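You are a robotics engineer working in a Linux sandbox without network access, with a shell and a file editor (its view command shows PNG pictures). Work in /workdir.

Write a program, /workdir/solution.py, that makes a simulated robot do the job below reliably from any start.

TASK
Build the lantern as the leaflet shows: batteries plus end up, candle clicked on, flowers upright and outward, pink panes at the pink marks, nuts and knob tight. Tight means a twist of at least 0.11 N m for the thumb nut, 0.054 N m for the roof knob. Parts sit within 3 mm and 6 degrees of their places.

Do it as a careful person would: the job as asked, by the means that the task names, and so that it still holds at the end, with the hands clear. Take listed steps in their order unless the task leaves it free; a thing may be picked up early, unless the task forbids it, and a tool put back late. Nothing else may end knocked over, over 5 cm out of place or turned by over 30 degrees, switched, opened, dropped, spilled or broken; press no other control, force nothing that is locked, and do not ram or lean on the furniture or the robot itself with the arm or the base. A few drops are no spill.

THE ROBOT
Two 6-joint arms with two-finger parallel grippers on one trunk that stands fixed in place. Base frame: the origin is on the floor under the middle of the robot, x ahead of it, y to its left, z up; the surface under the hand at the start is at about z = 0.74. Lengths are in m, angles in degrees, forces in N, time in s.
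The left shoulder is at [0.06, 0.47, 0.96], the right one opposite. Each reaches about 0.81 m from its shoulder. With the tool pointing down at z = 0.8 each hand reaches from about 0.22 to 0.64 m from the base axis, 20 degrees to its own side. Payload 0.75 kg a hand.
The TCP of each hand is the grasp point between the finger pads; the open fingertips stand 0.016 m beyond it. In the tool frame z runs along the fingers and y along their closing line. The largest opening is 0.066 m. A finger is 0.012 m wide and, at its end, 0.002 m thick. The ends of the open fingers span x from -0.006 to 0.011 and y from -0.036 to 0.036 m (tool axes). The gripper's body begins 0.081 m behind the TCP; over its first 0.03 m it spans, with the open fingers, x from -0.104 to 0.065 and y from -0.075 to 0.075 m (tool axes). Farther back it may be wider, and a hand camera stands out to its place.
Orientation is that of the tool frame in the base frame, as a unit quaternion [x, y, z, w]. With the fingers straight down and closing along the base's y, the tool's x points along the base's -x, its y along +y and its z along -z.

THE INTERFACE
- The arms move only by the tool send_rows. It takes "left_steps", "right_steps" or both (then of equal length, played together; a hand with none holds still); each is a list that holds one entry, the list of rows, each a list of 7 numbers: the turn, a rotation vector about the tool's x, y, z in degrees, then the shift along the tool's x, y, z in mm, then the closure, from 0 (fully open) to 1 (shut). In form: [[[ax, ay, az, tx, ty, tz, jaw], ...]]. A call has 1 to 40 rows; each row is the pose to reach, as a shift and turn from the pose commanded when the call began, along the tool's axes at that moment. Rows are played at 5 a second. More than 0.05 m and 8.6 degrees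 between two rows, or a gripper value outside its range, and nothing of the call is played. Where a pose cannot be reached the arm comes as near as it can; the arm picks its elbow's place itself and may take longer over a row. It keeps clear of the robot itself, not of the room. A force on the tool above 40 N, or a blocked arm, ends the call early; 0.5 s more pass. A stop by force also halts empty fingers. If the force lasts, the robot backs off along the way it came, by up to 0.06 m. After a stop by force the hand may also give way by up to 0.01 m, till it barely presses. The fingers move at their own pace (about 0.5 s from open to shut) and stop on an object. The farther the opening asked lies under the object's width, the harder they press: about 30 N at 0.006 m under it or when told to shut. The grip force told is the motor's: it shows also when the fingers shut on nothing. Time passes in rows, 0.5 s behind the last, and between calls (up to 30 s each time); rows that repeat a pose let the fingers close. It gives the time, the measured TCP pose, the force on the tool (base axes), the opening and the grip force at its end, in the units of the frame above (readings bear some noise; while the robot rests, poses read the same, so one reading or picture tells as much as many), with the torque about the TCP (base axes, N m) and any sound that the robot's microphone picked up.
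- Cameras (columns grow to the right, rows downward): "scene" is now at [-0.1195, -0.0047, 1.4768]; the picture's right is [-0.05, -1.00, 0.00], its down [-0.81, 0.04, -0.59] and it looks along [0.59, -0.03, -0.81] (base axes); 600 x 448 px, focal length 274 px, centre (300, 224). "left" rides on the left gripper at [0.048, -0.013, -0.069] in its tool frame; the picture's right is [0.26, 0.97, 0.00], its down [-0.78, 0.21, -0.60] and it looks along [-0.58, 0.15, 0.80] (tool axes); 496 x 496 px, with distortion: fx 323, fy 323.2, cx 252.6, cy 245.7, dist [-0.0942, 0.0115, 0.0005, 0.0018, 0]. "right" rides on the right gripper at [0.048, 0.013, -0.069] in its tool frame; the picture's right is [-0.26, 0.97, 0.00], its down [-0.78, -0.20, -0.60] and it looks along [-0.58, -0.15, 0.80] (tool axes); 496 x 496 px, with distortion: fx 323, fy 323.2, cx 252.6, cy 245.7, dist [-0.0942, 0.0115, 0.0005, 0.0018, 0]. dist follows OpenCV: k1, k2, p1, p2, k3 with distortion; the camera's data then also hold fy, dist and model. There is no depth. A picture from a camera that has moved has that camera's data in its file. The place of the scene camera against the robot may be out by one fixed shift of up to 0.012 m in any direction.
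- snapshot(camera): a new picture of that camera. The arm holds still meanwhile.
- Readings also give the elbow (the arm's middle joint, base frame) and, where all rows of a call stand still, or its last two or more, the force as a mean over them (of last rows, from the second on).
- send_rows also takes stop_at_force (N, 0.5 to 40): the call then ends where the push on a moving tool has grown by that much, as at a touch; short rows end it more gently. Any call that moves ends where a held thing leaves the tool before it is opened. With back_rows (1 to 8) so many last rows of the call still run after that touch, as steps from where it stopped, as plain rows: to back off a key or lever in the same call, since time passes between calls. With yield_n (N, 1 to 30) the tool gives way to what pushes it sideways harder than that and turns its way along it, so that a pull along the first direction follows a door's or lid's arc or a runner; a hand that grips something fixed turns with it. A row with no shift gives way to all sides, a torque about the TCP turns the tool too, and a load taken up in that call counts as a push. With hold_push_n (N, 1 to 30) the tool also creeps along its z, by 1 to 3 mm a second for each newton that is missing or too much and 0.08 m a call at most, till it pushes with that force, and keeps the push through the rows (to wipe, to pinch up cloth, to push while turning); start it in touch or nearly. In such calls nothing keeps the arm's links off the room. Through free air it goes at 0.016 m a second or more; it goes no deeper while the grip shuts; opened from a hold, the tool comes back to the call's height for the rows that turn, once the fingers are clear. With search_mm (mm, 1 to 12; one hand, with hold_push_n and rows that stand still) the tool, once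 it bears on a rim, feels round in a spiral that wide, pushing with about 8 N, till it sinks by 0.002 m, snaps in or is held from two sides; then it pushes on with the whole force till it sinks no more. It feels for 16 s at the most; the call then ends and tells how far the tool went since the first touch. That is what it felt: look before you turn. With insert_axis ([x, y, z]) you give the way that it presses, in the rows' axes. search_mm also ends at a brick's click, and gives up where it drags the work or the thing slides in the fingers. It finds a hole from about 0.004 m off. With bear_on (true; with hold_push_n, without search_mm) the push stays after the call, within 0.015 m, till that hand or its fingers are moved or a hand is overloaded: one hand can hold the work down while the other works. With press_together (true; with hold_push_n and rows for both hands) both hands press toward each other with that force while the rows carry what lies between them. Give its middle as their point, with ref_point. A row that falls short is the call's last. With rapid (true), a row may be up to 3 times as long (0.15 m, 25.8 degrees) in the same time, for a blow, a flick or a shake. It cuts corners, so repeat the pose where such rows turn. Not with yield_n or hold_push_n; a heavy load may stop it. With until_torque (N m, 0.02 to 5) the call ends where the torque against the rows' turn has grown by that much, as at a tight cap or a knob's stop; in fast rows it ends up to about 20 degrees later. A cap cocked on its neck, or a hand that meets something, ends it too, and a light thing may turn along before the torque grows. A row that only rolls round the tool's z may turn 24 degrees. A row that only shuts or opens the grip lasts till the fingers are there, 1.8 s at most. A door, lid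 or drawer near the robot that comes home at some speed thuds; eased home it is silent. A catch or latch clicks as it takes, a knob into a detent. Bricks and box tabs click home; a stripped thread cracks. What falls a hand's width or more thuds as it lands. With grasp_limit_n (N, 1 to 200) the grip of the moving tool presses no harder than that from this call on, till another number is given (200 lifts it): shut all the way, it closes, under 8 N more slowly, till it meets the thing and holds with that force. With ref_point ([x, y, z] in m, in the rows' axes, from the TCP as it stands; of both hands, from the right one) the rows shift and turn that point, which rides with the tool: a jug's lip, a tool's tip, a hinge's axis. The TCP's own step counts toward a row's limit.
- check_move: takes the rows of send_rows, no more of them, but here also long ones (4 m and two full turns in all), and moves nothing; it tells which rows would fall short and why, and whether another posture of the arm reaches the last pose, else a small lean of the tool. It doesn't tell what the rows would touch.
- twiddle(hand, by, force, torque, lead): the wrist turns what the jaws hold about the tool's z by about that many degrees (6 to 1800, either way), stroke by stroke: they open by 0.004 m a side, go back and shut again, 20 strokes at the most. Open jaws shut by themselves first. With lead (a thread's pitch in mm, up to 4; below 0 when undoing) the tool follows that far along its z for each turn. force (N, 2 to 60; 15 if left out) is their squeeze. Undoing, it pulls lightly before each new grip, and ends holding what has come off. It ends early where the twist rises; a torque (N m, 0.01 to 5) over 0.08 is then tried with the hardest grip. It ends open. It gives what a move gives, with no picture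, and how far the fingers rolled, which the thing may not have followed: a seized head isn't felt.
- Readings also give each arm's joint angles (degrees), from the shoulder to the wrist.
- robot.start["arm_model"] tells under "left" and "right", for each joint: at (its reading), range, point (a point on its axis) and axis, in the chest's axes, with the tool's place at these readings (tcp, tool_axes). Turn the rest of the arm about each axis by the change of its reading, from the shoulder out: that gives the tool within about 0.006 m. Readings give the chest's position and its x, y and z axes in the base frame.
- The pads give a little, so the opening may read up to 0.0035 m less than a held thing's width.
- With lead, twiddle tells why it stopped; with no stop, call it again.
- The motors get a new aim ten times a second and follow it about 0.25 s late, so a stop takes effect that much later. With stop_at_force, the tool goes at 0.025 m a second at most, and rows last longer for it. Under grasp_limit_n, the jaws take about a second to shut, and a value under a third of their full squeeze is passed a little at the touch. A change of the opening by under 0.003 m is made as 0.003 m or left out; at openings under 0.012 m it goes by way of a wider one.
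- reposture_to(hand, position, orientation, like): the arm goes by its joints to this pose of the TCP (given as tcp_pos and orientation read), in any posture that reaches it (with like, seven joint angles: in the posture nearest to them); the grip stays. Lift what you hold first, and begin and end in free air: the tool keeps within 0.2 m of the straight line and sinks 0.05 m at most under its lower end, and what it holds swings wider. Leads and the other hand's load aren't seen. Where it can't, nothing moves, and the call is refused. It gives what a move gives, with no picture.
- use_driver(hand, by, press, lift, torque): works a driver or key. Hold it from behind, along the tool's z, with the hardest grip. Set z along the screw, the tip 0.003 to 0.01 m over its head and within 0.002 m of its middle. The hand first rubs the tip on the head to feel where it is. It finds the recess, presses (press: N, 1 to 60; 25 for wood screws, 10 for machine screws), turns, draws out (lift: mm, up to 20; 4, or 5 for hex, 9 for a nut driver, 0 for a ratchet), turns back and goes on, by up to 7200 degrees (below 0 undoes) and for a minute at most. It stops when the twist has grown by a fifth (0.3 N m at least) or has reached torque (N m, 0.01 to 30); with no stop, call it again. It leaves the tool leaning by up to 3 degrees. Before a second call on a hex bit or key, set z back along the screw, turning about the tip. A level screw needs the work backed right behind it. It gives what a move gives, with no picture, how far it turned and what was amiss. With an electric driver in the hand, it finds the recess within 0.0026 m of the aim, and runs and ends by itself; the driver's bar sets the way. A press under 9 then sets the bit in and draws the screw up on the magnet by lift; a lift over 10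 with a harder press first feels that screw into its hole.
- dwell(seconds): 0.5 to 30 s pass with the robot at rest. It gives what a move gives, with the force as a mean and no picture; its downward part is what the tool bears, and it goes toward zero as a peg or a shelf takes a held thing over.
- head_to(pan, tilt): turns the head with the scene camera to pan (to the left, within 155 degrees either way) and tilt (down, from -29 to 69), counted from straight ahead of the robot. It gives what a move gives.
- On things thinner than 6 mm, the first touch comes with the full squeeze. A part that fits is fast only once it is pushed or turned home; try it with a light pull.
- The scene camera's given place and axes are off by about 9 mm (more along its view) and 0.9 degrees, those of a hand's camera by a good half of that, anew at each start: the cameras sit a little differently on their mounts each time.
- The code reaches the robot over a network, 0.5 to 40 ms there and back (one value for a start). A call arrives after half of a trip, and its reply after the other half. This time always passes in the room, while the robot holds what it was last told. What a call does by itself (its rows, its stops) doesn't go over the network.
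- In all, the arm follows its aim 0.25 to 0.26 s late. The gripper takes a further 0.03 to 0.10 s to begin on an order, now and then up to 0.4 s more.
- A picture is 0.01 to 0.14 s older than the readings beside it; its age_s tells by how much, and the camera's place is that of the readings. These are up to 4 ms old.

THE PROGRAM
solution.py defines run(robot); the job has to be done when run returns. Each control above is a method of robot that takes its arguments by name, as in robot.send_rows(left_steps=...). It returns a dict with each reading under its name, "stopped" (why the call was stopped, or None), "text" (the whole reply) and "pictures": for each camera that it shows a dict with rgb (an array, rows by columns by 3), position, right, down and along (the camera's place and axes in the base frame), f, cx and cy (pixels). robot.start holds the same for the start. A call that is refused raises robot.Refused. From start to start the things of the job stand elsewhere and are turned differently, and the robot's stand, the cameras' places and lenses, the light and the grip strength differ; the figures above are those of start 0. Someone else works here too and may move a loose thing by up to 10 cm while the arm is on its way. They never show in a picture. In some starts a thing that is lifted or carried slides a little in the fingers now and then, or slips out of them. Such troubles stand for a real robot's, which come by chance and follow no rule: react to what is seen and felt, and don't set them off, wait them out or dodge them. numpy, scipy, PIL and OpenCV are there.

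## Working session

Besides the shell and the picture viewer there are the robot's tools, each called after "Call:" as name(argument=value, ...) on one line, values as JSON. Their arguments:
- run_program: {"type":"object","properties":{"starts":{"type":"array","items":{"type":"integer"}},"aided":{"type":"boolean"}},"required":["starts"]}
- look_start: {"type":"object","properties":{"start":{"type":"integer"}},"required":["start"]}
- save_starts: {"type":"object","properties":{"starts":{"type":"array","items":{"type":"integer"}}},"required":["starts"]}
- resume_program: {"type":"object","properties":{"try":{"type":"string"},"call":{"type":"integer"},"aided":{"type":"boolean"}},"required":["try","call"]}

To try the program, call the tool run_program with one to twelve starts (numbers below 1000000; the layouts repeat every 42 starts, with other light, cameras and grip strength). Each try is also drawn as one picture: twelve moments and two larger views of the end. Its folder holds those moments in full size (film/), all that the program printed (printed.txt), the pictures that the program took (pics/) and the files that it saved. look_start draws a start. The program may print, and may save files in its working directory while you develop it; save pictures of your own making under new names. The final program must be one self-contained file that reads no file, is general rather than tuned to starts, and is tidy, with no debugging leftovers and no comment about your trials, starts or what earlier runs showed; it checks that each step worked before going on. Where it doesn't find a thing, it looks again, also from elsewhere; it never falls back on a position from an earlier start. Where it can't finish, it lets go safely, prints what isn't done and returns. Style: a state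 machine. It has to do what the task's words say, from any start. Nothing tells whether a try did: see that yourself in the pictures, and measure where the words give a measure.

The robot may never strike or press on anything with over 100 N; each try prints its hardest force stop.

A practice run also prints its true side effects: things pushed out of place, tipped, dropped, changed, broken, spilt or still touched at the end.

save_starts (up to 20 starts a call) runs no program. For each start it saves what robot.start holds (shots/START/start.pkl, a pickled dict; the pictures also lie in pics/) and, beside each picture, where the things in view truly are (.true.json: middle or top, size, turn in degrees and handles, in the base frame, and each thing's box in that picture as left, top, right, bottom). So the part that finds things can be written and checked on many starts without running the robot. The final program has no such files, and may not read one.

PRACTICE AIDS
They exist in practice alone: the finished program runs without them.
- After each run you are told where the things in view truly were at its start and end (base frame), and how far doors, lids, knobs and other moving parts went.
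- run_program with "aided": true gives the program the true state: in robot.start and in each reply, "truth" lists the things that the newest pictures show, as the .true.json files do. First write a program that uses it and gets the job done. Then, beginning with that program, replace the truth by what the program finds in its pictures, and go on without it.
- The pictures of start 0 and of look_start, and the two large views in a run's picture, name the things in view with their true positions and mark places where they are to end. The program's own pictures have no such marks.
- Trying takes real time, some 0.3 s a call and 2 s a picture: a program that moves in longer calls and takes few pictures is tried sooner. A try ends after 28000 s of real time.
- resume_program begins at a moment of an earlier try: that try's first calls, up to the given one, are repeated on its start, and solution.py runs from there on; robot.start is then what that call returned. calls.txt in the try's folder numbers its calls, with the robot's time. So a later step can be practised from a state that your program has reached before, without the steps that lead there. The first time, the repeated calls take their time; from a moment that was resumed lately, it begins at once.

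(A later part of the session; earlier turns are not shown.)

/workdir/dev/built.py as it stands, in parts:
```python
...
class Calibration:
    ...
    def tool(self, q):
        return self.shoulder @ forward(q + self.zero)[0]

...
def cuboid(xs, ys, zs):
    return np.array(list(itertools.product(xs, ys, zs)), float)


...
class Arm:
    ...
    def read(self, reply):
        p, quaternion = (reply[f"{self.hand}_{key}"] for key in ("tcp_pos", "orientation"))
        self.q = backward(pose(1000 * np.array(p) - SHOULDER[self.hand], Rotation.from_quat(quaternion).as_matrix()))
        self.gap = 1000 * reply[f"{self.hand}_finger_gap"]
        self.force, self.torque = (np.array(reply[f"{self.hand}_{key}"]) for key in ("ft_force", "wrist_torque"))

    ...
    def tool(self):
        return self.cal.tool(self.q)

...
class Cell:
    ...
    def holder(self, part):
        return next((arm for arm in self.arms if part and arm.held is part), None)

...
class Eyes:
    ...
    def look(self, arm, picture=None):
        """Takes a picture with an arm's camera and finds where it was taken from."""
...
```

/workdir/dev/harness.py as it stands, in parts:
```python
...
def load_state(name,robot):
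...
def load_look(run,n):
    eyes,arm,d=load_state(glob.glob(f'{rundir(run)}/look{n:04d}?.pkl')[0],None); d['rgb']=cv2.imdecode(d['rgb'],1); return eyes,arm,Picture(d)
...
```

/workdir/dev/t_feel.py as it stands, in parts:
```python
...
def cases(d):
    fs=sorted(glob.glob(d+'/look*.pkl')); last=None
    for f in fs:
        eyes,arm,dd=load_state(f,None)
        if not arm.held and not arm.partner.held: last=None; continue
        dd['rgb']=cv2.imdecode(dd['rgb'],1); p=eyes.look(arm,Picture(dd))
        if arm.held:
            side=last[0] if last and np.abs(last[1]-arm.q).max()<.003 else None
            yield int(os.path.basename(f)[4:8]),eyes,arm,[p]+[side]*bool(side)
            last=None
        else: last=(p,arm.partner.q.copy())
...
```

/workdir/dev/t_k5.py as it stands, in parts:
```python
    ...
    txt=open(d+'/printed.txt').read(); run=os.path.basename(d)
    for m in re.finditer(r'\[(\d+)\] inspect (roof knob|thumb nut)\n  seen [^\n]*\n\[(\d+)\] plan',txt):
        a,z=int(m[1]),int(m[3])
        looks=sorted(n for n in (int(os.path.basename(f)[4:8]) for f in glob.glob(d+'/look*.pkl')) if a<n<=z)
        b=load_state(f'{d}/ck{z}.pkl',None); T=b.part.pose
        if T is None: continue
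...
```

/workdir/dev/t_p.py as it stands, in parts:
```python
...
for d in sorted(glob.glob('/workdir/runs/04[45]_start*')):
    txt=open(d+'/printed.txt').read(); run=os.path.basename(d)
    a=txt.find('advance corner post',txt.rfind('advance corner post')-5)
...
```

View /workdir/v/a.png

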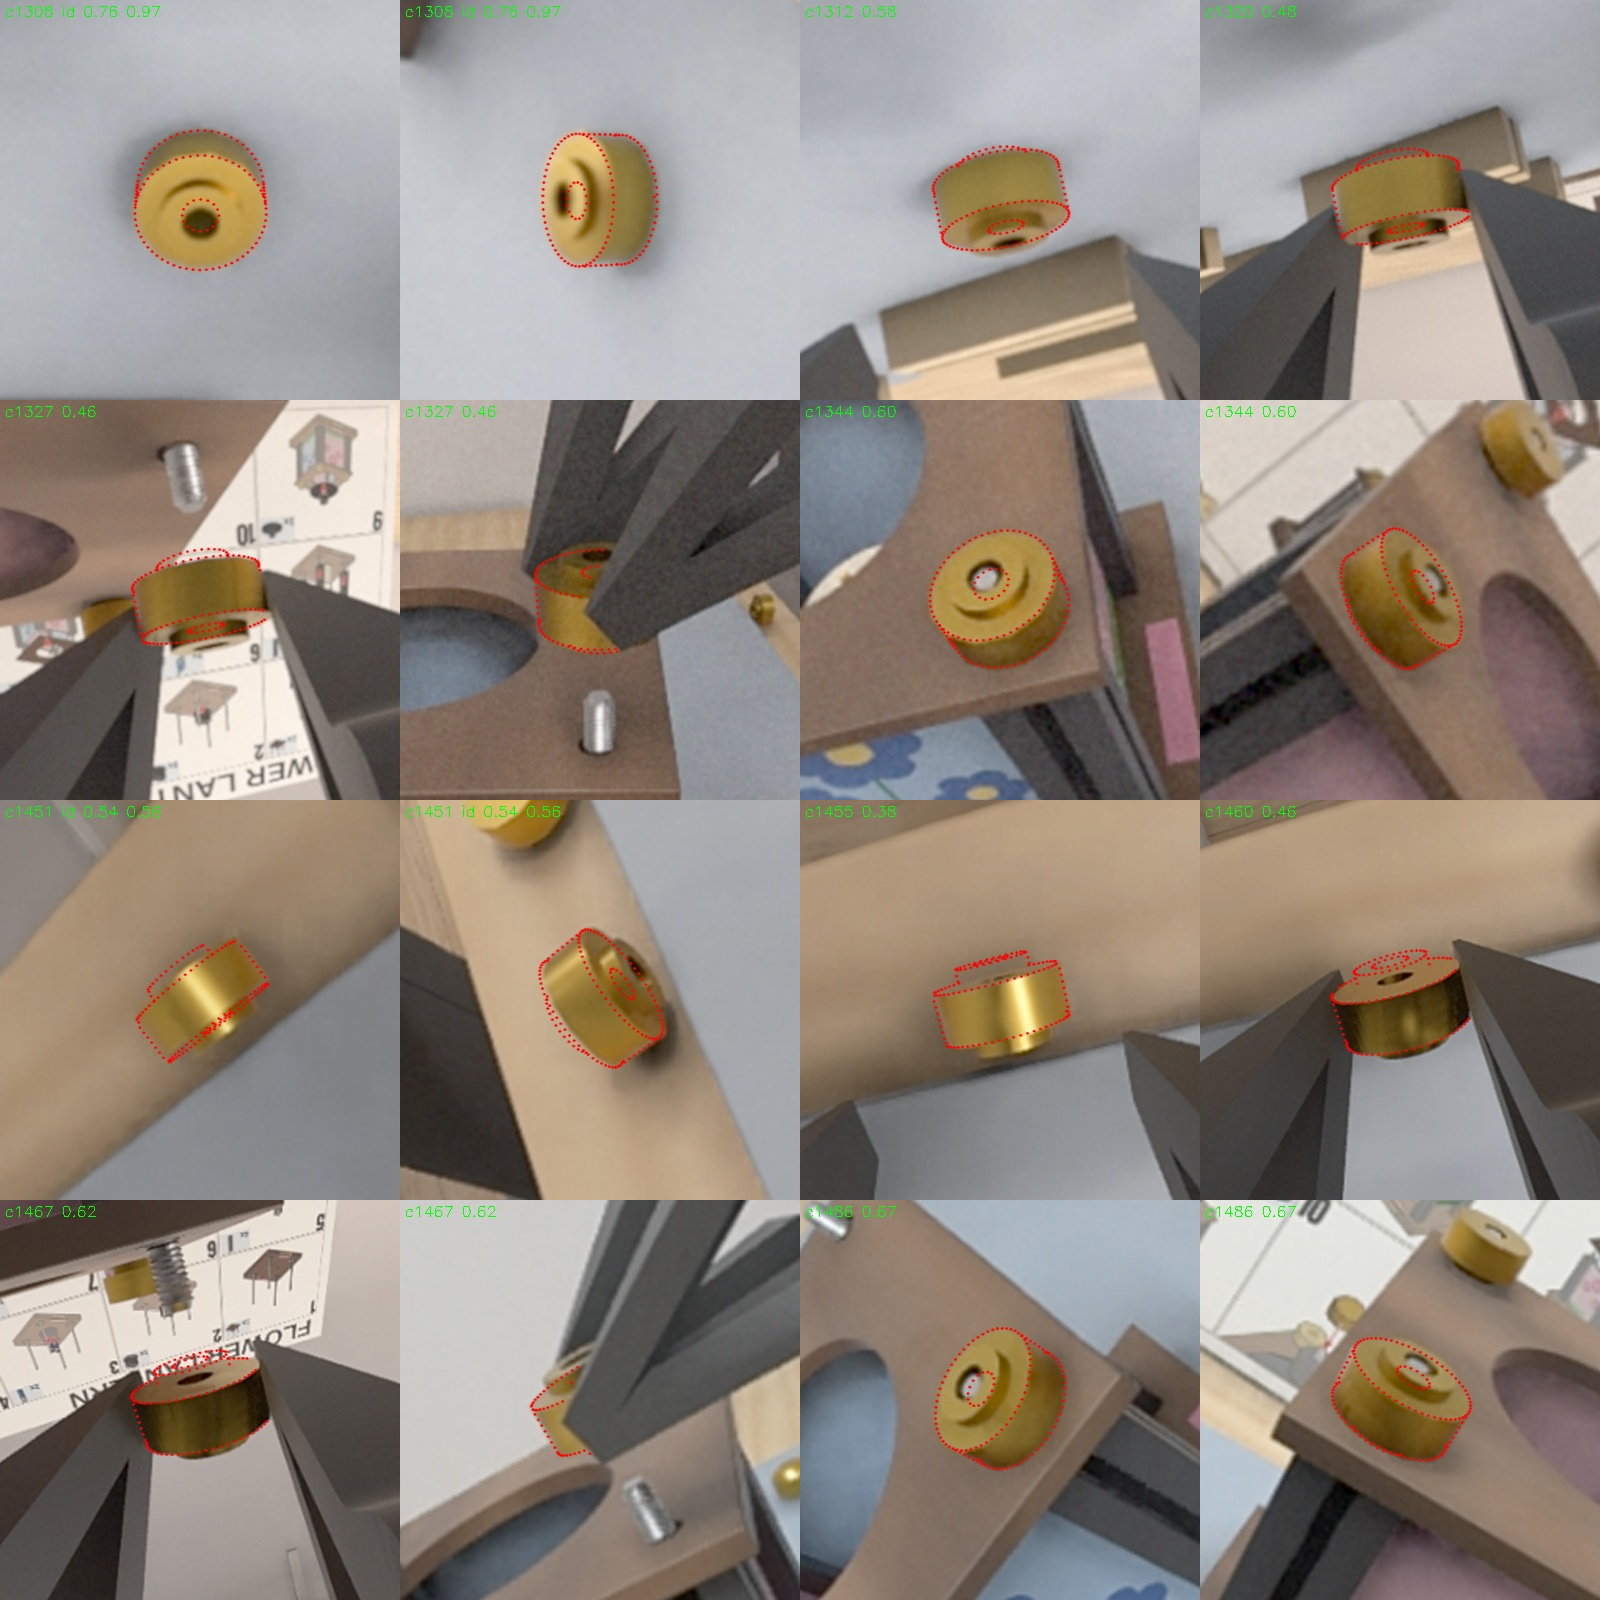

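```bash
cd /workdir; cat src/s70_skills.py
```

```text
from s60_plan import *


# ---------------------------------------------------------------- handling parts

def swept(arm, opening, tools):
    """The room that an arm needs along some poses of its tool, as things."""
    forearms = arm.cal.forearm(arm.cal.joints(np.array(tools)[::2]))
    return [(gripper_shape(arm.hand, opening), T) for T in tools] + [(FOREARM_SHAPE, T) for T in forearms]


class Skills:
    """Picking, passing on and putting down parts, each checked by the readings and the cameras."""

    def __init__(self, cell, eyes, planner):
        self.cell, self.eyes, self.planner = cell, eyes, planner

    def reach_for(self, stance):
        """Brings the open hand to where it waits in front of a part."""
        self.cell.open_hand(stance.arm, stance.opening)
        self.cell.go(stance.arm, stance.arm.cal.joints(shifted(stance.tool, 45 * stance.way)))

    def approach(self, stance, tool):
        """Brings the open hand from where it waits round the part."""
        arm, near = stance.arm, shifted(tool, 14 * stance.way)
        arm.way_out = stance.opening, 45 * stance.way
        if arm.glide(near, 6.0, free=True):
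            raise Trouble("the hand was stopped on its way to a part")
        tool_aim = shifted(tool, arm.settle(near, PAD, 1.5, 3.0, 2) * 0.5)
        arm.glide(tool_aim, 3.0)
        for _ in range(3):
            miss = arm.miss(tool, PAD)
            if length(miss) < 2:
                break
            tool_aim = shifted(tool_aim, -0.7 * np.clip(miss, -4, 4))
            arm.glide(tool_aim, 3.0)
        note("  approach miss", arm.miss(tool, PAD))

    def grasp(self, part, stance, T):
        """Shuts the hand on a part that is at T."""
        arm = stance.arm
        arm.shut()
        note("  gap", arm.gap, "of", stance.width)
        if not -5 < arm.gap - stance.width < 2 or arm.gap < 0.3:
            raise Trouble(f"missed the {part.kind.name}")
        grip, nominal = inverse(arm.tool) @ T, inverse(stance.tool) @ stance.part_pose
        pinch = apply(inverse(nominal), PAD)
        R = turn_onto(grip[:3, :3] @ nominal[1, :3], np.array([0, 1.0, 0])) @ grip[:3, :3]
        arm.held, arm.width, arm.grip = part, stance.width, pose(apply(grip, pinch) * (1, 0, 1) - R @ pinch, R)
        arm.way_out = stance.opening, 32 * UP

    def withdraw(self, arm):
        """Takes a hand out of a tight place, opened first unless it holds a part."""
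        if arm.way_out:
            (opening, shift), arm.way_out = arm.way_out, None
            if not arm.held:
                arm.open_to(opening)
            arm.glide(shifted(arm.cal.tool(arm.aim), shift), 5.5, free=True, partly=True)

    def feel(self, arm, pictures=()):
        """Finds how the held part sits in the fingers, by the hand's own camera and any other pictures; returns all these."""
        pictures = [self.eyes.look(arm), *[p for p in pictures if p]]
        prior = arm.tool @ arm.grip
        J = lever(prior[:3, 3] - apply(arm.tool, PAD)) @ turned(arm.tool[:3, :3])
        near, far = (self.eyes.measure(arm.held, pictures, prior, J @ spread((slide, 0.6, slide), (1.5, swing, 1.5)) @ J.T, keep)
                     for slide, swing, keep in ((2, 4, 3), (6, 12, 8)))
        best = far if far.share > near.share + (0.04 if len(far.shares) > 1 or near.share < 0.48 else 0.11) else near
        note("  in hand", best.shares, show(np.linalg.solve(J, offset(best.pose, prior))), "wide" * (best is far), show(offset(self.cell.base.pose, np.eye(4)))[[0, 1, 5]])
        if best.share > 0.35:
            arm.grip = inverse(arm.tool) @ best.pose
        return pictures

    def draw_out(self, stance, tool, rises):
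        """Lifts the held part by stages over a pose of the tool; where it jams, the hand gives way before it goes on."""
        arm = stance.arm
        for rise in (*rises, rises[-1], rises[-1]):
            arm.glide(shifted(tool, rise * UP), 5.5 if rise == rises[-1] else 3.0, partly=True)
            risen = arm.miss(tool, PAD)[2]
            if rise - risen > (14 if rise == rises[-1] else 8):
                note("  jammed", rise, arm.miss(tool, PAD), arm.force)
                arm.relax()
            elif rise == rises[-1]:
                break
        if risen < 10:
            arm.held, arm.way_out = None, (stance.opening, 45 * stance.way)
            raise Trouble("a part does not come up")
        arm.way_out = None

    def pick(self, part, stance, lift, trusted):
        """Takes a part and lifts it; unless its place is trusted, the hand's camera must see it there first.

        A pane leans in its slot, where it jams unless it is stood upright as it rises.
        """
        arm = stance.arm
        self.reach_for(stance)
        match = self.eyes.measure(part, [self.eyes.look(arm)], part.pose, spread((1.5, 1.5, 0.5), (1, 1, 1.5)))
        note("  before grasp", match.share, match.count, show(offset(match.pose, part.pose)))
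        if match.share < 0.35 and not trusted:
            return False
        moved = match.pose @ inverse(part.pose) if match.share > 0.45 else np.eye(4)
        part.pose = moved @ part.pose
        self.approach(stance, moved @ stance.tool)
        self.grasp(part, stance, moved @ stance.part_pose)
        if part.kind in PANES and part.pose[2, 2] > np.cos(6 * DEG):
            righting = about(part.pose[:3, 3], turn_onto(part.pose[:3, 2], UP))
            self.draw_out(stance, righting @ moved @ stance.tool, (6, 12, 18, lift))
        else:
            self.draw_out(stance, arm.cal.tool(arm.aim), (lift,))
        self.feel(arm)
        return True

    def hand_over(self, part, q, stance):
        cell, taker = self.cell, stance.arm
        giver = taker.partner
        cell.park(taker)
        cell.go(giver, q)
        grip = inverse(stance.part_pose) @ stance.tool
        taker.open_to(stance.opening)
        cell.go(taker, taker.cal.joints(giver.tool @ giver.grip @ grip @ pose((0, 0, -50))))
        self.feel(giver, [self.eyes.look(taker)])
        self.approach(stance, giver.tool @ giver.grip @ grip)
        self.grasp(part, stance, giver.tool @ giver.grip)
        giver.held, giver.way_out, taker.way_out = None, (giver.width + 12, -50 * giver.tool[:3, 2]), None
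        self.withdraw(giver)
        self.feel(taker, [self.eyes.look(giver)])

    def set_down(self, stance):
        """Stands the held part on a free place."""
        arm, T = stance.arm, stance.part_pose
        self.cell.go(arm, arm.cal.joints(shifted(stance.tool, 30 * UP)))
        self.feel(arm)
        arm.way_out = stance.opening, 32 * UP
        self.align(arm, T, np.zeros(3), [6])
        arm.glide(shifted(T, -4 * UP) @ inverse(arm.grip), 2.0)
        self.release(stance).pose = T

    def present(self, goal, stance, above):
        """Brings the held part over its seat and the other camera beside it; returns that camera's picture, or None."""
        cell, arm = self.cell, stance.arm
        top = goal.drop + goal.rise
        cell.go(arm, arm.cal.joints(above(top)))
        mouth = goal.pose[:3, 3] + goal.depth * UP
        marks = apply(shifted(goal.pose, goal.depth * UP), np.vstack([goal.kind.foot, goal.kind.foot + 14 * UP]))
        if goal.parent.kind is not STAND:
            marks = np.vstack([marks, self.eyes.base_marks()])
        way = [above(h) for h in np.linspace(top, goal.drop - 4, 4)]
        way.append(shifted(way[-1], 45 * stance.way))
        postures, reserved = arm.cal.joints(np.array(way)), swept(arm, stance.opening, way)
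        side = self.eyes.watch(arm.partner, mouth - 0.2 * (mouth[2] - 60) * UP, marks, 30,
                               [(mouth - arm.cal.camera(arm.q)[:3, 3]) * (1, 1, 0)], [arm.held], reserved=reserved)
        if side and arm.reaches(postures):
            return side
        cell.park(arm.partner)
        return None

    def seek(self, arm, target, point, aside, sunk=3.0, weights=np.diag([1, 1, 0])):
        """Lowers a point of the held part into the mouth that it has reached at target(0), dragging it over the rim if need be."""
        for drag in range(4):
            arm.glide(shifted(target(aside), -(sunk + 3) * UP) @ inverse(arm.grip), 1.0 if drag else 2.0)
            miss = apply(arm.tool @ arm.grip, point) - apply(target(0 * aside), point)
            note("  entered", miss)
            if miss[2] < -sunk:
                return aside
            miss = weights @ miss
            aside = aside - unit(miss) * (length(miss) + 1.0 + 0.4 * drag)
        return None

    def align(self, arm, T, point, heights):
        """Comes down over the pose T by stages, centring a point of the held part; returns the correction needed."""
        aside = np.zeros(3)
        for h in heights:
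            tool = shifted(T, h * UP) @ inverse(arm.grip)
            arm.glide(shifted(tool, 0.5 * aside), 3.0, free=not aside.any())
            aside = arm.settle(tool, apply(arm.grip, point), 0.8 if h == heights[-1] else 1.3, 3.0, correction=0.5 * aside) * (1, 1, 0)
            note("  hover miss", arm.miss(tool, apply(arm.grip, point)), aside)
        return aside

    def enter(self, arm, goal, mouth):
        aside = self.align(arm, mouth, np.zeros(3), [4])
        return self.seek(arm, lambda d: shifted(mouth, d), np.zeros(3), aside, min(3.0, goal.depth / 2, goal.depth - goal.drop)) is not None

    def enter_grooves(self, arm, mouth, side, span):
        """A pane goes in with one corner first, is pushed to the bottom of that groove, and then gets the other corner in."""
        first, second = np.array([0, -side * span / 2, 0]), np.array([0, side * span / 2, 0])
        normal, along = mouth[:3, 0], side * mouth[:3, 1]
        weights = np.outer(normal, normal) + 0.3 * np.outer(along, along)
        leaning = shifted(mouth @ about(first, rot_x(side * 6 * DEG)), 1.5 * along)
        aside = self.align(arm, leaning, first, [16, 4])
        aside = self.seek(arm, lambda d: shifted(leaning, d), first, aside, 3.0, weights)
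        if aside is None:
            return False
        arm.glide(shifted(leaning, aside - 4 * along - 6 * UP) @ inverse(arm.grip), 1.5)
        level = shifted(mouth @ about(second, rot_x(side * 2 * DEG)), aside - 2 * along)

        def swung(d):
            return shifted(level @ about(first, rot_z(-side * (d @ normal) / span)), (d @ along) * along)

        return self.seek(arm, swung, second, np.zeros(3), 3.0, weights) is not None

    def enter_thread(self, arm, goal, mouth, cameras):
        """The knob hardly sinks as it catches its thread, but from then on the roof comes along when it is lifted a little."""
        self.enter(arm, goal, mouth)
        arm.relax()
        roof, down, start = goal.parent, arm.cal.tool(arm.aim), arm.tool[2, 3]

        def height():
            return self.eyes.measure(roof, [self.eyes.look(a) for a in cameras], roof.pose, spread((1, 1, 2.5), 1.5)).pose[2, 3]

        before = height()
        for rise in np.arange(2, 12, 1.5):
            if arm.tool[2, 3] - start < 2.2:
                arm.glide(shifted(down, rise * UP), 1.5)
        note("  lift test", arm.tool[2, 3] - start, height() - before)
        caught = height() - before > 1.0
        arm.glide(shifted(down, -3 * UP), 1.5)
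        return caught

    def jiggle(self, arm, seat):
        """Works a part that has stopped just short into its seat: a post by turning it, anything else by shifting it."""
        point = apply(seat, arm.grip[:3, 3])
        turns = [about(point, rot_z(angle * DEG)) for angle in (-4, 4, -8, 8)]
        for move in turns if arm.held.kind is POST else pose(ring(0, 0, 0, 4, 4)[[0, 2, 1, 3]]):
            arm.glide(move @ shifted(seat, -2 * UP), 2.0, partly=True)
            note("  jiggle", arm.miss(seat, arm.grip[:3, 3]))
            if arm.miss(seat, arm.grip[:3, 3])[2] < 3.2:
                arm.glide(move @ shifted(seat, -4 * UP), 2.0, partly=True)
                return True
        return False

    def lower(self, arm, above, start, end):
        """Takes the held part down its seat by stages; returns whether it came to the end without sticking."""
        for h in np.linspace(start, end - 4, int((start - end + 4) / 18) + 2)[1:] if start > end - 4 else ():
            arm.glide(above(h), 5.0)
            miss = arm.miss(above(max(h, end)), arm.grip[:3, 3])
            note("  down", h, miss)
            last = h < 0 and arm.held.kind is not CANDLE
            if miss[2] > (3.2 if last else 6):
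                return last and miss[2] < 10 and self.jiggle(arm, above(end))
        return True

    def place(self, part, goal, stance):
        """Brings the held part into its seat, as deep as the fingers may go."""
        eyes, arm = self.eyes, stance.arm
        variant = inverse(shifted(goal.pose, goal.drop * UP)) @ stance.part_pose

        def above(h):
            return shifted(goal.pose @ variant, h * UP) @ inverse(arm.grip)

        side = self.present(goal, stance, above)
        for attempt in range(4):
            pictures = self.feel(arm, [side])
            if eyes.base_lost:
                raise Trouble("the base is not where it was")
            if goal.parent.kind is STAND:
                goal.parent.pose = eyes.measure(goal.parent, pictures, goal.parent.pose, spread((1.2, 1.2, 0.5), 0.3)).pose
                note("  stand", show(offset(goal.parent.pose, np.eye(4))))
            arm.way_out = stance.opening, (goal.rise + 6) * UP
            mouth = above(goal.depth) @ arm.grip
            if goal.kind is KNOB:
                entered = self.enter_thread(arm, goal, mouth, [arm.partner, arm] if side else [arm])
            elif goal.kind in PANES:
                entered = self.enter_grooves(arm, mouth, (-1) ** attempt, 70 if goal.parent.kind is STAND else 87)
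            else:
                entered = self.enter(arm, goal, mouth)
            eyes.disturb(1.0)
            if entered and goal.kind in PANES:
                arm.glide(above(goal.depth - 14), 2.0)
                self.feel(arm, [side and eyes.look(arm.partner)])
                entered = apply(arm.tool @ arm.grip, goal.kind.foot)[:, 2].max() < mouth[2, 3] - 4
            if entered and self.lower(arm, above, goal.depth - 6, goal.drop):
                break
            arm.glide(above(goal.drop + goal.rise - 2), 4.0)
            arm.way_out = None
            side = side and eyes.look(arm.partner)
        else:
            raise Trouble(f"the {part.kind.name} does not go in")
        eyes.disturb()

    def click(self, arm):
        """Presses the held part straight down, harder and harder, until it is heard to snap home."""
        arm.heard = ""
        point, q = (arm.tool @ arm.grip)[:3, 3], arm.q.copy()
        arm.aim = q
        for force in (8, 14, 20, 25, 30, 35, 40):
            arm.play([q] * 2, strain=arm.strain(point, force))
            note("  press", force, (arm.tool @ arm.grip)[:3, 3] - point, arm.force)
            if "snap" in arm.heard:
                break
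        self.eyes.disturb(3.0)
        return "snap" in arm.heard

    def release(self, stance):
        """Lets go of the held part where it is, and returns it."""
        arm, part = stance.arm, stance.arm.held
        arm.relax()
        part.pose, arm.held, arm.way_out = arm.tool @ arm.grip, None, (stance.opening, 45 * stance.way)
        self.withdraw(arm)
        return part

    def slide(self, stance, home):
        """Draws the lantern over the mat to a place, by a grip on its frame; the soft arm has to aim beyond that place."""
        arm, eyes, before = stance.arm, self.eyes, self.cell.base.pose
        self.reach_for(stance)
        eyes.look(arm)
        self.approach(stance, self.cell.base.pose @ inverse(before) @ stance.tool)
        arm.shut()
        held, beyond = inverse(arm.tool) @ self.cell.base.pose, np.zeros(6)
        for _ in range(4):
            stopped = arm.glide(nudged(pose(home), beyond) @ inverse(held), 3.0, partly=True)
            miss = offset(arm.tool @ held, pose(home))
            note("  drawn", show(miss), show(beyond), arm.force)
            if stopped or (length(miss[:2]) < 6 and abs(miss[5]) < 4 * DEG) or abs(miss[2]) > 5 or length(miss[3:5]) > 4 * DEG:
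                break
            beyond -= 0.7 * miss * (1, 1, 0, 0, 0, 1)
            beyond = np.r_[at_most(beyond[:3], 28), at_most(beyond[3:], 8 * DEG)]
        arm.relax()
        eyes.move_base(offset(arm.tool @ held, self.cell.base.pose)[[0, 1, 5]])
        eyes.disturb(4.0)
        self.withdraw(arm)
        eyes.look(arm)
        note("  slid", home, show(offset(self.cell.base.pose, np.eye(4)))[[0, 1, 5]])

    def gauge(self, part, goal, arms):
        """Finds a nut or knob on its thread; returns how high it stands over its seat."""
        self.eyes.disturb(1.5)
        pictures = [self.eyes.look(arm) for arm in arms]
        prior = pose(np.r_[goal.pose[:2, 3], part.pose[2, 3]])
        match = self.eyes.measure(part, pictures, prior, spread((1.0, 1.0, 1.5), 1))
        if match.share < 0.3:
            raise Trouble(f"the {part.kind.name} is not to be seen on its thread")
        part.pose = pose(match.pose[:3, 3])
        return part.pose[2, 3] - goal.pose[2, 3]

    def swing(self, arm, postures, press=0.0):
        """Turns the hand through postures, pressing down with a force."""
        if arm.play(postures, strain=arm.strain(apply(arm.tool, PAD), press)):
            raise Trouble("the turning hand was stopped")

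    def regrip(self, stroke, centre, start, end, force):
        """Swings the open hand back from one share of the stroke to another and grips with the force.

        Returns how far the open hand came to rest beside its aim.
        """
        arm = stroke.arm
        arm.open_to(stroke.width + 11)
        self.swing(arm, stroke.postures(centre + 0.5 * UP, start, end))
        miss = arm.miss(stroke.tools(centre, start, end)[-1], PAD) * (1, 1, 0)
        if force:
            arm.shut(force)
            if abs(arm.gap - stroke.width) > 4:
                raise Trouble("the turning hand missed its grip")
        return miss

    def run_down(self, part, goal, stroke, cameras):
        """Turns a nut or knob with a light grip until it is just over its seat; long strokes on a seated one would drag the lantern.

        The swinging hand also makes the lantern creep, so it pulls a nut against the creep that has been seen, and toward home.
        """
        arm, heights = stroke.arm, [self.gauge(part, goal, cameras)]
        aside, pull, turn = np.zeros(3), np.zeros(3), 150 * DEG
        while heights[-1] > 0.6 and (len(heights) < 4 or heights[-4] - heights[-1] > 0.25):
            strokes = min(turn, (heights[-1] - 0.3) / THREAD_PITCH * 2 * np.pi) / stroke.angle
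            count, centre = int(strokes + 0.8) or 1, part.pose[:3, 3]
            start = max(0.0, 1 - strokes / count)
            for _ in range(count):
                aside = at_most(aside - 0.5 * (self.regrip(stroke, centre + aside, 1, start, 12) + aside), 4)
                self.swing(arm, stroke.postures(centre + pull + 0.5 * UP, start, 1, 1.5))
            arm.open_to(stroke.width + 11)
            heights.append(self.gauge(part, goal, cameras))
            creep, homeward = ((v * (1, 1, 0)) for v in (part.pose[:3, 3] - centre, self.cell.home - self.cell.base.pose[:3, 3]))
            pull = at_most(0.9 * pull - 0.7 * creep + at_most(0.2 * (homeward - at_most(homeward, 5)), 1.5), 8) * (part.kind is NUT)
            turn = (300 if length(creep) < 3 else 150) * DEG
            note("  height", heights[-1], "creep", creep[:2], "pull", pull[:2], "aside", aside[:2], show(offset(self.cell.base.pose, np.eye(4)))[[0, 1, 5]])
        if heights[-1] > 1.5:
            raise Trouble(f"the {part.kind.name} does not run down its thread")

    def twists(self, stroke, centre, shares, press=0.0):
        """Turns on step by step; returns the twist after each, as the mean of what the last joint and the whole arm feel."""
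        arm, found = stroke.arm, []
        for start, end in zip(shares, shares[1:]):
            if not found or (found[-1] < 0.4 and min(([0] + found)[-3:]) < 0.23):
                self.swing(arm, stroke.postures(centre, start, end)[1:], press)
                about_axis = arm.torque + np.cross(arm.tool[:3, 3] - centre, arm.force) / 1000
                found.append((arm.torque @ arm.tool[:3, 2] / arm.tool[2, 2] + about_axis[2]) / 2)
        if press:
            self.swing(arm, [arm.aim])
        return np.array(found), shares[len(found)]

    def tighten(self, part, goal, stroke, cameras):
        """Turns with the hardest grip, in small steps, until the twist has been well over what is needed.

        The roof lies loose in the frame, so the knob is pressed down to keep the roof from turning along.
        """
        needed, press = (0.054, 13.0) if part.kind is KNOB else (0.11, 0.0)
        arm, peaks = stroke.arm, []
        shares = 0.5 + np.arange(-5, 6) * min(0.1, 4.4 * DEG / stroke.angle)
        self.regrip(stroke, part.pose[:3, 3], 1, shares[0], 0)
        idle, share = self.twists(stroke, part.pose[:3, 3], shares[::2])
        while len(peaks) < 12 and not (len(peaks) > 1 and min(peaks[-2:]) > needed + 0.03):
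            self.regrip(stroke, part.pose[:3, 3], share, shares[0], 200)
            twists, share = self.twists(stroke, part.pose[:3, 3], shares, press)
            twists = np.r_[0, twists - np.median(idle)]
            peaks.append(np.minimum(twists[1:], twists[:-1]).max())
            arm.open_to(stroke.width + 11)
            height = self.gauge(part, goal, cameras)
            note("  twist", twists, "idle", idle, "height", height, show(offset(self.cell.base.pose, np.eye(4)))[[0, 1, 5]])
        if max(peaks) < needed or height > 1.5:
            raise Trouble(f"the {part.kind.name} does not get tight")

    def screw(self, part, goal, stroke):
        """Runs a nut or knob down its thread and tightens it, while the other hand's camera watches."""
        cell, arm, centre = self.cell, stroke.arm, part.pose[:3, 3]
        note("  stroke", arm.hand, stroke.first / DEG, stroke.angle / DEG, angle_between(stroke.grip[:3, 2], -UP) / DEG)
        tool = stroke.tools(centre)[-1]
        cell.open_hand(arm, stroke.width + 11)
        cell.go(arm, arm.cal.joints(shifted(tool, 14 * UP - 12 * tool[:3, 2])))
        marks = np.vstack([apply(part.pose, ring(0, 0, 6, 11, 8)), self.eyes.base_marks()])
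        side = self.eyes.watch(arm.partner, centre - 30 * UP, marks, 15, seen_through=[part], reserved=swept(arm, 40, stroke.tools(centre)[::2]))
        if not side or not arm.reaches(stroke.postures(centre, 1, 0)):
            cell.park(arm.partner)
            side = None
        cameras = [arm.partner, arm] if side else [arm]
        self.gauge(part, goal, cameras)
        arm.way_out = stroke.width + 11, 26 * UP
        arm.glide(stroke.tools(part.pose[:3, 3])[-1], 3.0, free=True)
        self.run_down(part, goal, stroke, cameras)
        self.tighten(part, goal, stroke, cameras)
        self.withdraw(arm)
```

```bash
cd /workdir; cat src/s80_job.py
```

```text
from s70_skills import *


# ---------------------------------------------------------------- the job, as a state machine

def leaflet_steps(cell):
    """The goals in the leaflet's order; of like parts, those farthest from the robot come first."""
    base, (holder,), (frame,), (roof,) = cell.base, cell.loose(HOLDER), cell.loose(FRAME), cell.loose(ROOF)
    sides = [pose(R=rot_z(k * np.pi / 2)) @ pose((-50, 0, DECK)) for k in range(4)]
    return ([Goal(HOLDER, base, pose((0, 0, POCKET)), 6)]
            + [Goal(BATTERY, holder, pose((0, y, 9.4)), 36.4, drops=(24,)) for y in (-BORE, BORE)]
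            + [Goal(CANDLE, holder, pose((0, 0, 9.3)), 36.5, hover=26)]
            + [Goal(POST, base, pose((x, y, POCKET)), ROD_TOP - POCKET) for x, y in RODS]
            + [Goal(PANES[k % 2], base, sides[k], 114, drops=(24, 36, 48), hover=24) for k in (2, 1, 3, 0)]
            + [Goal(FRAME, base, pose((0, 0, POCKET + 120)), 17)]
            + [Goal(NUT, base, pose((x, y, POCKET + 126)), 11.2, drops=(7,), play=11) for x, y in RODS]
            + [Goal(ROOF, frame, pose((0, 0, 0.4)), 5.6)]
            + [Goal(KNOB, roof, pose((0, 0, 45.5)), 7.6, drops=(6.4,), play=11)])


class Builder:
    """Each state is a method that does one step, checks it, and returns the next state; a Trouble leads to recover."""

    def __init__(self, robot):
        self.cell = Cell(robot)
        self.eyes, self.planner = Eyes(self.cell), Planner(self.cell)
        self.finder, self.skills = Finder(self.cell, self.eyes), Skills(self.cell, self.eyes, self.planner)
        self.goals = leaflet_steps(self.cell)
        self.part = self.move = self.last_seen = None
        self.pictures, self.passed_over = [], []
        self.troubles = self.regrips = 0
        self.ready = self.trusted = False

    def run(self, state):
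        while state:
            note(f"[{self.cell.robot.n}]", state.__name__, self.part.kind.name if self.part else "")
            try:
                state = state()
            except Exception as trouble:
                if not isinstance(trouble, Trouble): import traceback; traceback.print_exc(file=sys.stdout)
                self.troubles += 1
                print(f"Trouble: {trouble}")
                state = None if state == self.give_up else self.recover if self.troubles < 10 else self.give_up
        print("Not done: " + ", ".join(goal.kind.name for goal in self.goals) if self.goals else "The lantern is built.")

    @property
    def goal(self):
        return self.goals[0]

    def locate_kit(self):
        """With the arms out of the way, the scene camera shows where the kit and the leaflet are."""
        cell = self.cell
        for arm in cell.arms:
            arm.repose(cell.rest_posture(arm))
        for pan, tilt in ((0, 48), (-12, 55), (12, 42), (0, 62)):
            cell.arms[0].call("head_to", pan=pan, tilt=tilt)
            picture = cell.snapshot("scene")
            kit, found = find_kit(picture)
            if found:
                cell.lay_out(kit, find_leaflet(picture))
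                return self.calibrate
        print("The kit is not to be seen.")
        return self.give_up

    def calibrate(self):
        """Each hand's camera looks at the base from several sides, which tells where that arm truly is."""
        cell, eyes, target = self.cell, self.eyes, np.array([-30, 0, 30.0])
        cell.expect_anything(True)
        for arm in cell.arms:
            cell.park(arm.partner)
            lines = []
            for elevation in (70, 50, 40, 60, 75, 45, 65):
                picture = eyes.looks[arm.hand] < 3 and eyes.watch(arm, target, eyes.base_marks(), elevation, lines[-2:], distances=(280, 320))
                if picture:
                    note("  cal", arm.hand, {k: v and int(100 * v) for k, v in picture.shares.items()})
                    lines.append(target - picture.camera[:3, 3])
                    self.pictures += [picture.cut()] if eyes.looks[arm.hand] else []
            if eyes.looks[arm.hand] < 3:
                raise Trouble(f"the {arm.hand} camera does not make out the base")
        self.ready = True
        return self.search

    def search(self):
        """Looks for all parts whose place is unknown."""
        cell = self.cell
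        self.finish()
        cell.expect_anything(True)
        self.finder.search(cell.lost(), self.last_seen, self.pictures)
        cell.expect_anything(False)
        self.pictures, self.last_seen = [], None
        return self.choose

    def candidates(self):
        """The parts that would do for the next goal and whose place is known; one that is stuck in the seat must go first."""
        parts = [part for part in self.cell.loose(self.goal.kind) if part.pose is not None and self.goal.part in (None, part)]
        return [part for part in parts if self.over_seat(part.pose[:3, 3], 8)] or parts

    def choose(self):
        """Picks out the part for the next goal: the easiest to take, unless that one has given trouble."""
        if not self.goals:
            return self.finish
        parts = self.candidates()
        if not parts:
            raise Trouble(f"found no {self.goal.kind.name}")
        self.part = min(parts, key=lambda part: 4 * self.passed_over.count(part) + self.planner.effort(part)) if parts[1:] else parts[0]
        return self.plan if self.cell.holder(self.part) else self.inspect

    def inspect(self):
        before = self.part.middle
        pictures = self.finder.inspect(self.part)
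        if self.part.pose is None:
            self.pictures, self.last_seen = pictures, before
            raise Trouble(f"the {self.part.kind.name} is not where it was")
        self.trusted = self.trusted and length(self.part.middle - before) < 2.5
        return self.plan

    def plan(self):
        """Decides on the next move, or on errands that must come first."""
        part, goal = self.part, self.goal
        self.regrips += 1
        if self.regrips > 12:
            self.regrips = 0
            raise Trouble(f"gets no fit grip on the {part.kind.name}")
        if isinstance(goal, Errand):
            name, self.move = self.planner.errand_step(goal)
            return getattr(self, name)
        if part.kind in (HOLDER, BATTERY, CANDLE) and not self.cell.holder(part) and goal.detours < 3:
            self.goals[:0] = self.planner.errands(part)
            if self.goal is not goal:
                note("  errands", [errand.kind.name for errand in self.goals[:self.goals.index(goal)]])
                goal.detours += 1
                return self.choose
        name, self.move = self.planner.first_step(part, goal, self.lift())
        note("  chain", self.planner.chain[0], self.planner.chain[1][0], self.move.arm.hand if name != "hand_over" else "", goal.drop)
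        return getattr(self, name)

    def over_seat(self, point, within):
        return isinstance(self.goal, Goal) and length((point - self.goal.pose[:3, 3])[:2]) < within

    def lift(self):
        """How far the part has to rise to be free; one that is stuck in its seat has farther to go."""
        point = self.part.pose[:3, 3]
        return max(30.0, self.goal.pose[2, 3] + self.goal.depth + 10 - point[2]) if self.over_seat(point, 10) else 30.0

    def pick(self):
        self.planner.failed.append(self.move)
        self.trusted = not self.skills.pick(self.part, self.move, self.lift() + 2, self.trusted)
        self.planner.failed.pop()
        return self.inspect if self.trusted else self.plan

    def hand_over(self):
        self.skills.hand_over(self.part, *self.move)
        return self.plan

    def set_down(self):
        self.skills.set_down(self.move)
        if isinstance(self.goal, Errand):
            self.goal.done = True
        return self.inspect

    def place(self):
        self.planner.failed.append(self.move)
        self.goal.tried = True
        self.skills.place(self.part, self.goal, self.move)
        if self.part.kind is CANDLE and not self.skills.click(self.move.arm):
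            raise Trouble("the candle does not click on")
        self.skills.release(self.move)
        return self.verify

    def verify(self):
        """Checks that the part is in its seat, or on its thread."""
        part, goal = self.part, self.goal
        threaded = part.kind in (NUT, KNOB)
        part.pose = self.finder.check_seat(part, goal, 6.0 * threaded)
        if part.pose is None:
            self.last_seen = goal.pose[:3, 3]
            raise Trouble(f"the {part.kind.name} is not in its place")
        miss = offset(part.pose, goal.pose)
        note("  seated", show(miss), "base", show(offset(self.cell.base.pose, np.eye(4)))[[0, 1, 5]])
        if length(miss[:2]) > 2.6 or miss[2] > (8.5 if threaded else 3.0) or length(miss[3:]) > (12 if threaded else 5) * DEG:
            raise Trouble(f"the {part.kind.name} is not seated")
        part.pose, part.built = nudged(goal.pose, miss * (1, 1, threaded, 0, 0, 1)), goal.parent.kind is not STAND
        return self.screw if threaded else self.advance

    def screw(self):
        """Tightens the nut or knob; a lantern that stands too far off for good strokes is first drawn nearer."""
        goal = self.goal
        stroke = self.planner.stroke(self.part, goal.pose[:3, 3])
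        if goal.kind is NUT and goal.detours < (1 if stroke else 3) and not (stroke and stroke.angle > 55 * DEG):
            goal.detours += 1
            self.cell.home = self.planner.nearer_home()
            return self.slide
        if not stroke:
            raise Trouble(f"found no way to turn the {self.part.kind.name}")
        self.skills.screw(self.part, goal, stroke)
        return self.advance

    def slide(self):
        frame = next(part for part in self.cell.parts if part.kind is FRAME)
        for _, _, stance in self.planner.takes(frame, 0.0)[:1]:
            self.skills.slide(stance, self.cell.home)
        return self.screw if self.part else self.choose

    def advance(self):
        """Goes on to the next goal; a lantern that has crept far while a nut was turned is first drawn back."""
        base, done = self.cell.base.pose, self.goals.pop(0)
        self.part, self.passed_over, self.planner.failed, self.troubles, self.regrips = None, [], [], 0, 0
        astray = offset(base, pose(self.cell.home))
        crept = length(astray[:2]) > 22 or length(base[:2, 3]) > 34 or abs(astray[5]) > 15 * DEG
        return self.slide if done.kind is NUT and crept else self.choose

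    def recover(self):
        """Frees the hands, and goes on from what they hold and what is known."""
        cell, part, fell_in = self.cell, self.part, False
        for arm in cell.arms:
            if arm.held and arm.empty:
                self.last_seen = apply(arm.tool @ arm.grip, arm.held.kind.middle)
                fell_in = self.over_seat(self.last_seen, 25)
                arm.held.pose = None
                arm.held = None
            if arm.way_out:
                arm.relax()
                self.skills.withdraw(arm)
        if not self.ready:
            return self.calibrate if cell.leaflet else self.locate_kit
        if not self.goals:
            return self.finish
        if self.eyes.base_lost:
            self.finder.watch(60 * UP, ring(0, 0, DECK, 130, 16), 70, [], distances=(300,))
        if cell.holder(part):
            self.skills.feel(cell.holder(part))
            return self.plan
        if part and part.built:
            part.built = False
            return self.verify
        self.passed_over.append(part)
        tried = isinstance(self.goal, Goal) and self.goal.tried
        if part and part.pose is None and (fell_in or (tried and self.troubles % 3 == 2)):
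            return self.verify
        return self.search if self.last_seen is not None or not self.candidates() else self.choose

    def give_up(self):
        """Puts down what is held, if there is a safe place for it, and clears the hands."""
        for arm in self.cell.arms:
            if arm.held and arm.empty:
                arm.held = None
            self.skills.withdraw(arm)
        for arm in self.cell.arms:
            if arm.held:
                self.skills.set_down(self.planner.put_away(arm))
        return self.finish

    def finish(self):
        for arm in sorted(self.cell.arms, key=lambda arm: -self.cell.room(arm, arm.q[None], 100.0)[0]):
            self.cell.park(arm)


def run(robot):
    builder = Builder(robot)
    builder.run(builder.locate_kit)
```

```bash
cd /workdir; cat src/s20_shape.py; grep -n "def measure" -A32 src/s57_eyes.py
```

```text
from s10_kinematics import *


# ---------------------------------------------------------------- shapes

def square(x, y, z, dx, dy):
    return np.array([(x + i * dx / 2, y + j * dy / 2, z) for i, j in ((-1, -1), (1, -1), (1, 1), (-1, 1))], float)


def ring(x, y, z, r, n):
    a = np.linspace(0, 2 * np.pi, n, endpoint=False)
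    return np.c_[x + r * np.cos(a), y + r * np.sin(a), z + 0 * a]


def cuboid(xs, ys, zs):
    return np.array(list(itertools.product(xs, ys, zs)), float)


class Shape:
    """A rigid thing as convex solids (to hide and to hit), and edges and coloured patches (to be seen)."""

    def __init__(self, step=2.0, colour=None):
        self.step, self.colour = step, colour
        self.solids, self.rounds, self.patches = [], [], []
        self.points, self.tangents = np.zeros((0, 3)), np.zeros((0, 3))
        self.skin = np.zeros((0, 3), np.float32)

    def solid(self, corners, spacing=5.0):
        """Adds a convex solid; points along its sharp ridges join the skin that may touch other things."""
        corners = np.asarray(corners, float)
        hull = ConvexHull(corners)
        planes = np.unique(hull.equations.round(5), axis=0)
        skin = [corners]
        for face, others, normal in zip(hull.simplices, hull.neighbors, hull.equations[:, :3]):
            for k, other in enumerate(others):
                a, b = sorted(np.delete(face, k))
                if normal @ hull.equations[other, :3] < 0.99:
                    n = int(length(corners[a] - corners[b]) / spacing)
                    skin.append(np.linspace(corners[a], corners[b], n + 2)[1:-1])
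        skin = np.unique(np.vstack(skin).round(2), axis=0).astype(np.float32)
        middle = (corners.min(0) + corners.max(0)) / 2
        self.solids.append((planes.astype(np.float32), skin, middle, length(corners - middle).max()))
        self.skin = np.vstack([self.skin, skin])
        if self.colour:
            a, b, c = corners[hull.simplices].transpose(1, 0, 2)
            areas = length(np.cross(b - a, c - a))[:, None] * hull.equations[:, :3]
            self.patches.append((self.colour, (a + b + c) / 3, areas))

    def edge(self, points, tangents):
        self.points = np.vstack([self.points, points])
        self.tangents = np.vstack([self.tangents, tangents])

    def line(self, a, b):
        a, b = np.asarray(a, float), np.asarray(b, float)
        n = max(2, round(length(b - a) / self.step))
        self.edge(np.linspace(a, b, n + 2)[1:-1], np.tile(unit(b - a), (n, 1)))

    def loop(self, corners):
        for a, b in zip(corners, np.roll(corners, -1, axis=0)):
            self.line(a, b)

    def circle(self, x, y, z, r):
        points = ring(x, y, z, r, max(12, int(2 * np.pi * r / self.step)))
        self.edge(points, np.cross(UP, points - (x, y, z)) / r)

    def box(self, x, y, z0, z1, dx, dy, edges=True):
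        low, high = square(x, y, z0, dx, dy), square(x, y, z1, dx, dy)
        self.solid(np.vstack([low, high]))
        if edges:
            self.loop(low)
            self.loop(high)
            for a, b in zip(low, high):
                self.line(a, b)

    def barrel(self, x, y, z0, z1, r0, r1=None, rims=(True, True), outline=True):
        r1 = r0 if r1 is None else r1
        n = 6 if max(r0, r1) < 5 else 10 if max(r0, r1) < 15 else 16
        self.solid(np.vstack([ring(x, y, z0, r0, n), ring(x, y, z1, r1, n)]), 8.0)
        for show, r, z in zip(rims, (r0, r1), (z0, z1)):
            if show:
                self.circle(x, y, z, r)
        if outline:
            self.rounds.append((x, y, z0, z1, r0, r1))

    def spot(self, z, colour, area):
        """A small patch of colour on the z axis that counts as much as the area; a negative one faces down."""
        self.patches.append((colour, ring(0, 0, z, 1.0, 4), np.tile(area / 4 * UP, (4, 1))))

    def edges_from(self, eye):
        """All edge samples, with the outlines of round solids as seen from eye."""
        points, tangents = [self.points], [self.tangents]
        for x, y, z0, z1, r0, r1 in self.rounds:
            d = np.hypot(eye[0] - x, eye[1] - y)
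            r_eye = r0 + (r1 - r0) * (eye[2] - z0) / (z1 - z0)
            if abs(r_eye) >= d:
                continue
            n = max(2, int(np.hypot(z1 - z0, r1 - r0) / self.step))
            for side in (-1, 1):
                a = np.arctan2(eye[1] - y, eye[0] - x) + side * np.arccos(r_eye / d)
                low, high = (np.array([x + r * np.cos(a), y + r * np.sin(a), z]) for r, z in ((r0, z0), (r1, z1)))
                points.append(np.linspace(low, high, n + 2)[1:-1])
                tangents.append(np.tile(unit(high - low), (n, 1)))
        return np.vstack(points), np.vstack(tangents)

    def hides(self, eye, points, slack=0.15):
        """Which points lie behind one of the solids, but for one that houses the eye; all in the shape's frame."""
        hidden = np.zeros(len(points), bool)
        rays = points - eye
        sights = unit(rays)
        for planes, _, middle, radius in self.solids:
            d = middle - eye
            near = np.flatnonzero(~hidden & (d @ d - np.maximum(sights @ d, 0) ** 2 < (radius + 2) ** 2))
            start = planes[:, :3] @ eye + planes[:, 3] + slack
            if len(near) and start.max() > 12:
                rate = rays[near] @ planes[:, :3].T
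                t = -start / np.where(np.abs(rate) < 1e-9, 1e-9, rate)
                hidden[near] = np.maximum(np.where(rate < 0, t, 0).max(1), 0) < np.minimum(np.where(rate >= 0, t, 1).min(1), 1)
        return hidden


def depth_of(points, planes, T):
    """For each pose in T: how near the points, moved by it, come to the convex solid with these planes."""
    moved = (planes @ T).astype(np.float32)
    return (moved[..., :3] @ points.T + moved[..., 3:]).max(1).min(1)


def clearance(shape, poses, things, enough=25.0):
    """The least gap between the shape, at each of the poses, and the things [(shape, pose)]; at most enough."""
    poses = np.reshape(poses, (-1, 4, 4))
    gap = np.full(len(poses), enough)
    middles = apply(poses, np.array([s[2] for s in shape.solids]))
    radii = np.array([s[3] for s in shape.solids])
    for other, place in things:
        theirs = apply(place, np.array([s[2] for s in other.solids]))
        rough = length(middles[:, :, None] - theirs) - radii[:, None] - np.array([s[3] for s in other.solids])
        if rough.min() >= enough:
            continue
        T = inverse(place) @ poses
        back = inverse(T)
        for i, j in zip(*np.nonzero(rough.min(0) < enough)):
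            mine, solid = shape.solids[i], other.solids[j]
            k = np.flatnonzero((rough[:, i, j] < gap) & (gap > -1))
            k = k[(apply(T[k], mine[2])[:, 0] @ solid[0][:, :3].T + solid[0][:, 3]).max(1) - mine[3] < gap[k]]
            if len(k):
                gap[k] = np.minimum.reduce([gap[k], depth_of(mine[1], solid[0], T[k]), depth_of(solid[1], mine[0], back[k])])
    return gap
185:    def measure(self, part, pictures, prior, cov, keep=3):
186-        """Fits a part's pose to pictures."""
187-        others = [thing for thing in self.cell.things([part]) if thing is not self.cell.ground]
188-        slack = 0.3, 1 / length(np.ptp(part.shape.skin, axis=0))
189-        return Fit([(p, p.camera, others + p.hands) for p in pictures], [(part.shape, np.eye(4))], slack).solve(prior, cov, keep)
```

```bash
cd /workdir/dev; cat > t_k7.py <<'E'
from harness import *
import re,os
out=[]
for d in sorted(glob.glob('/workdir/runs/04[456]_start*')):
    txt=open(d+'/printed.txt').read(); run=os.path.basename(d)
    alllooks=sorted(int(os.path.basename(f)[4:8]) for f in glob.glob(d+'/look*.pkl'))
    for tag,rx in (('inspect',r'\[(\d+)\] inspect (roof knob|thumb nut)\n  seen [^\n]*\n\[(\d+)\] plan'),('hand',r'\[(\d+)\] pick (roof knob|thumb nut)\n(?:  [^\n]*\n)*?  in hand[^\n]*\n\[(\d+)\] plan'),('seat',r'\[(\d+)\] verify (roof knob|thumb nut)\n(?:  [^\n]*\n)*?  seated[^\n]*\n\[(\d+)\] screw')):
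      for m in re.finditer(rx,txt):
        a,z=int(m[1]),int(m[3])
        looks=[n for n in alllooks if a<n<=z]
        looks=looks[-1:] if tag=='hand' else looks[-2:]
        b=load_state(f'{d}/ck{z}.pkl',None); T=b.part.pose
        if tag=='hand':
            arm=b.cell.holder(b.part); T=arm.tool@arm.grip
        if T is None: continue
        ps=[]
        for n in looks:
            eyes,arm,p=load_look(run,n); p=eyes.look(arm,p)
            if tag=='hand': T=arm.tool@b.cell.holder(b.part).grip
            ps.append(p.cut(T[:3,3]+cuboid(*[(-1,1)]*3)*35))
        out.append((tag,run,z,m[2],T,ps))
pickle.dump(out,open('/workdir/v/brass2.pkl','wb')); print(len(out))
E
time python t_k7.py; ls -la ../v/brass2.pkl
```

```text
557
-rw-r--r-- 1 agent agent 233664183 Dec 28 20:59 ../v/brass2.pkl
real	3m21.320s
user	3m22.744s
sys	0m3.292s
```

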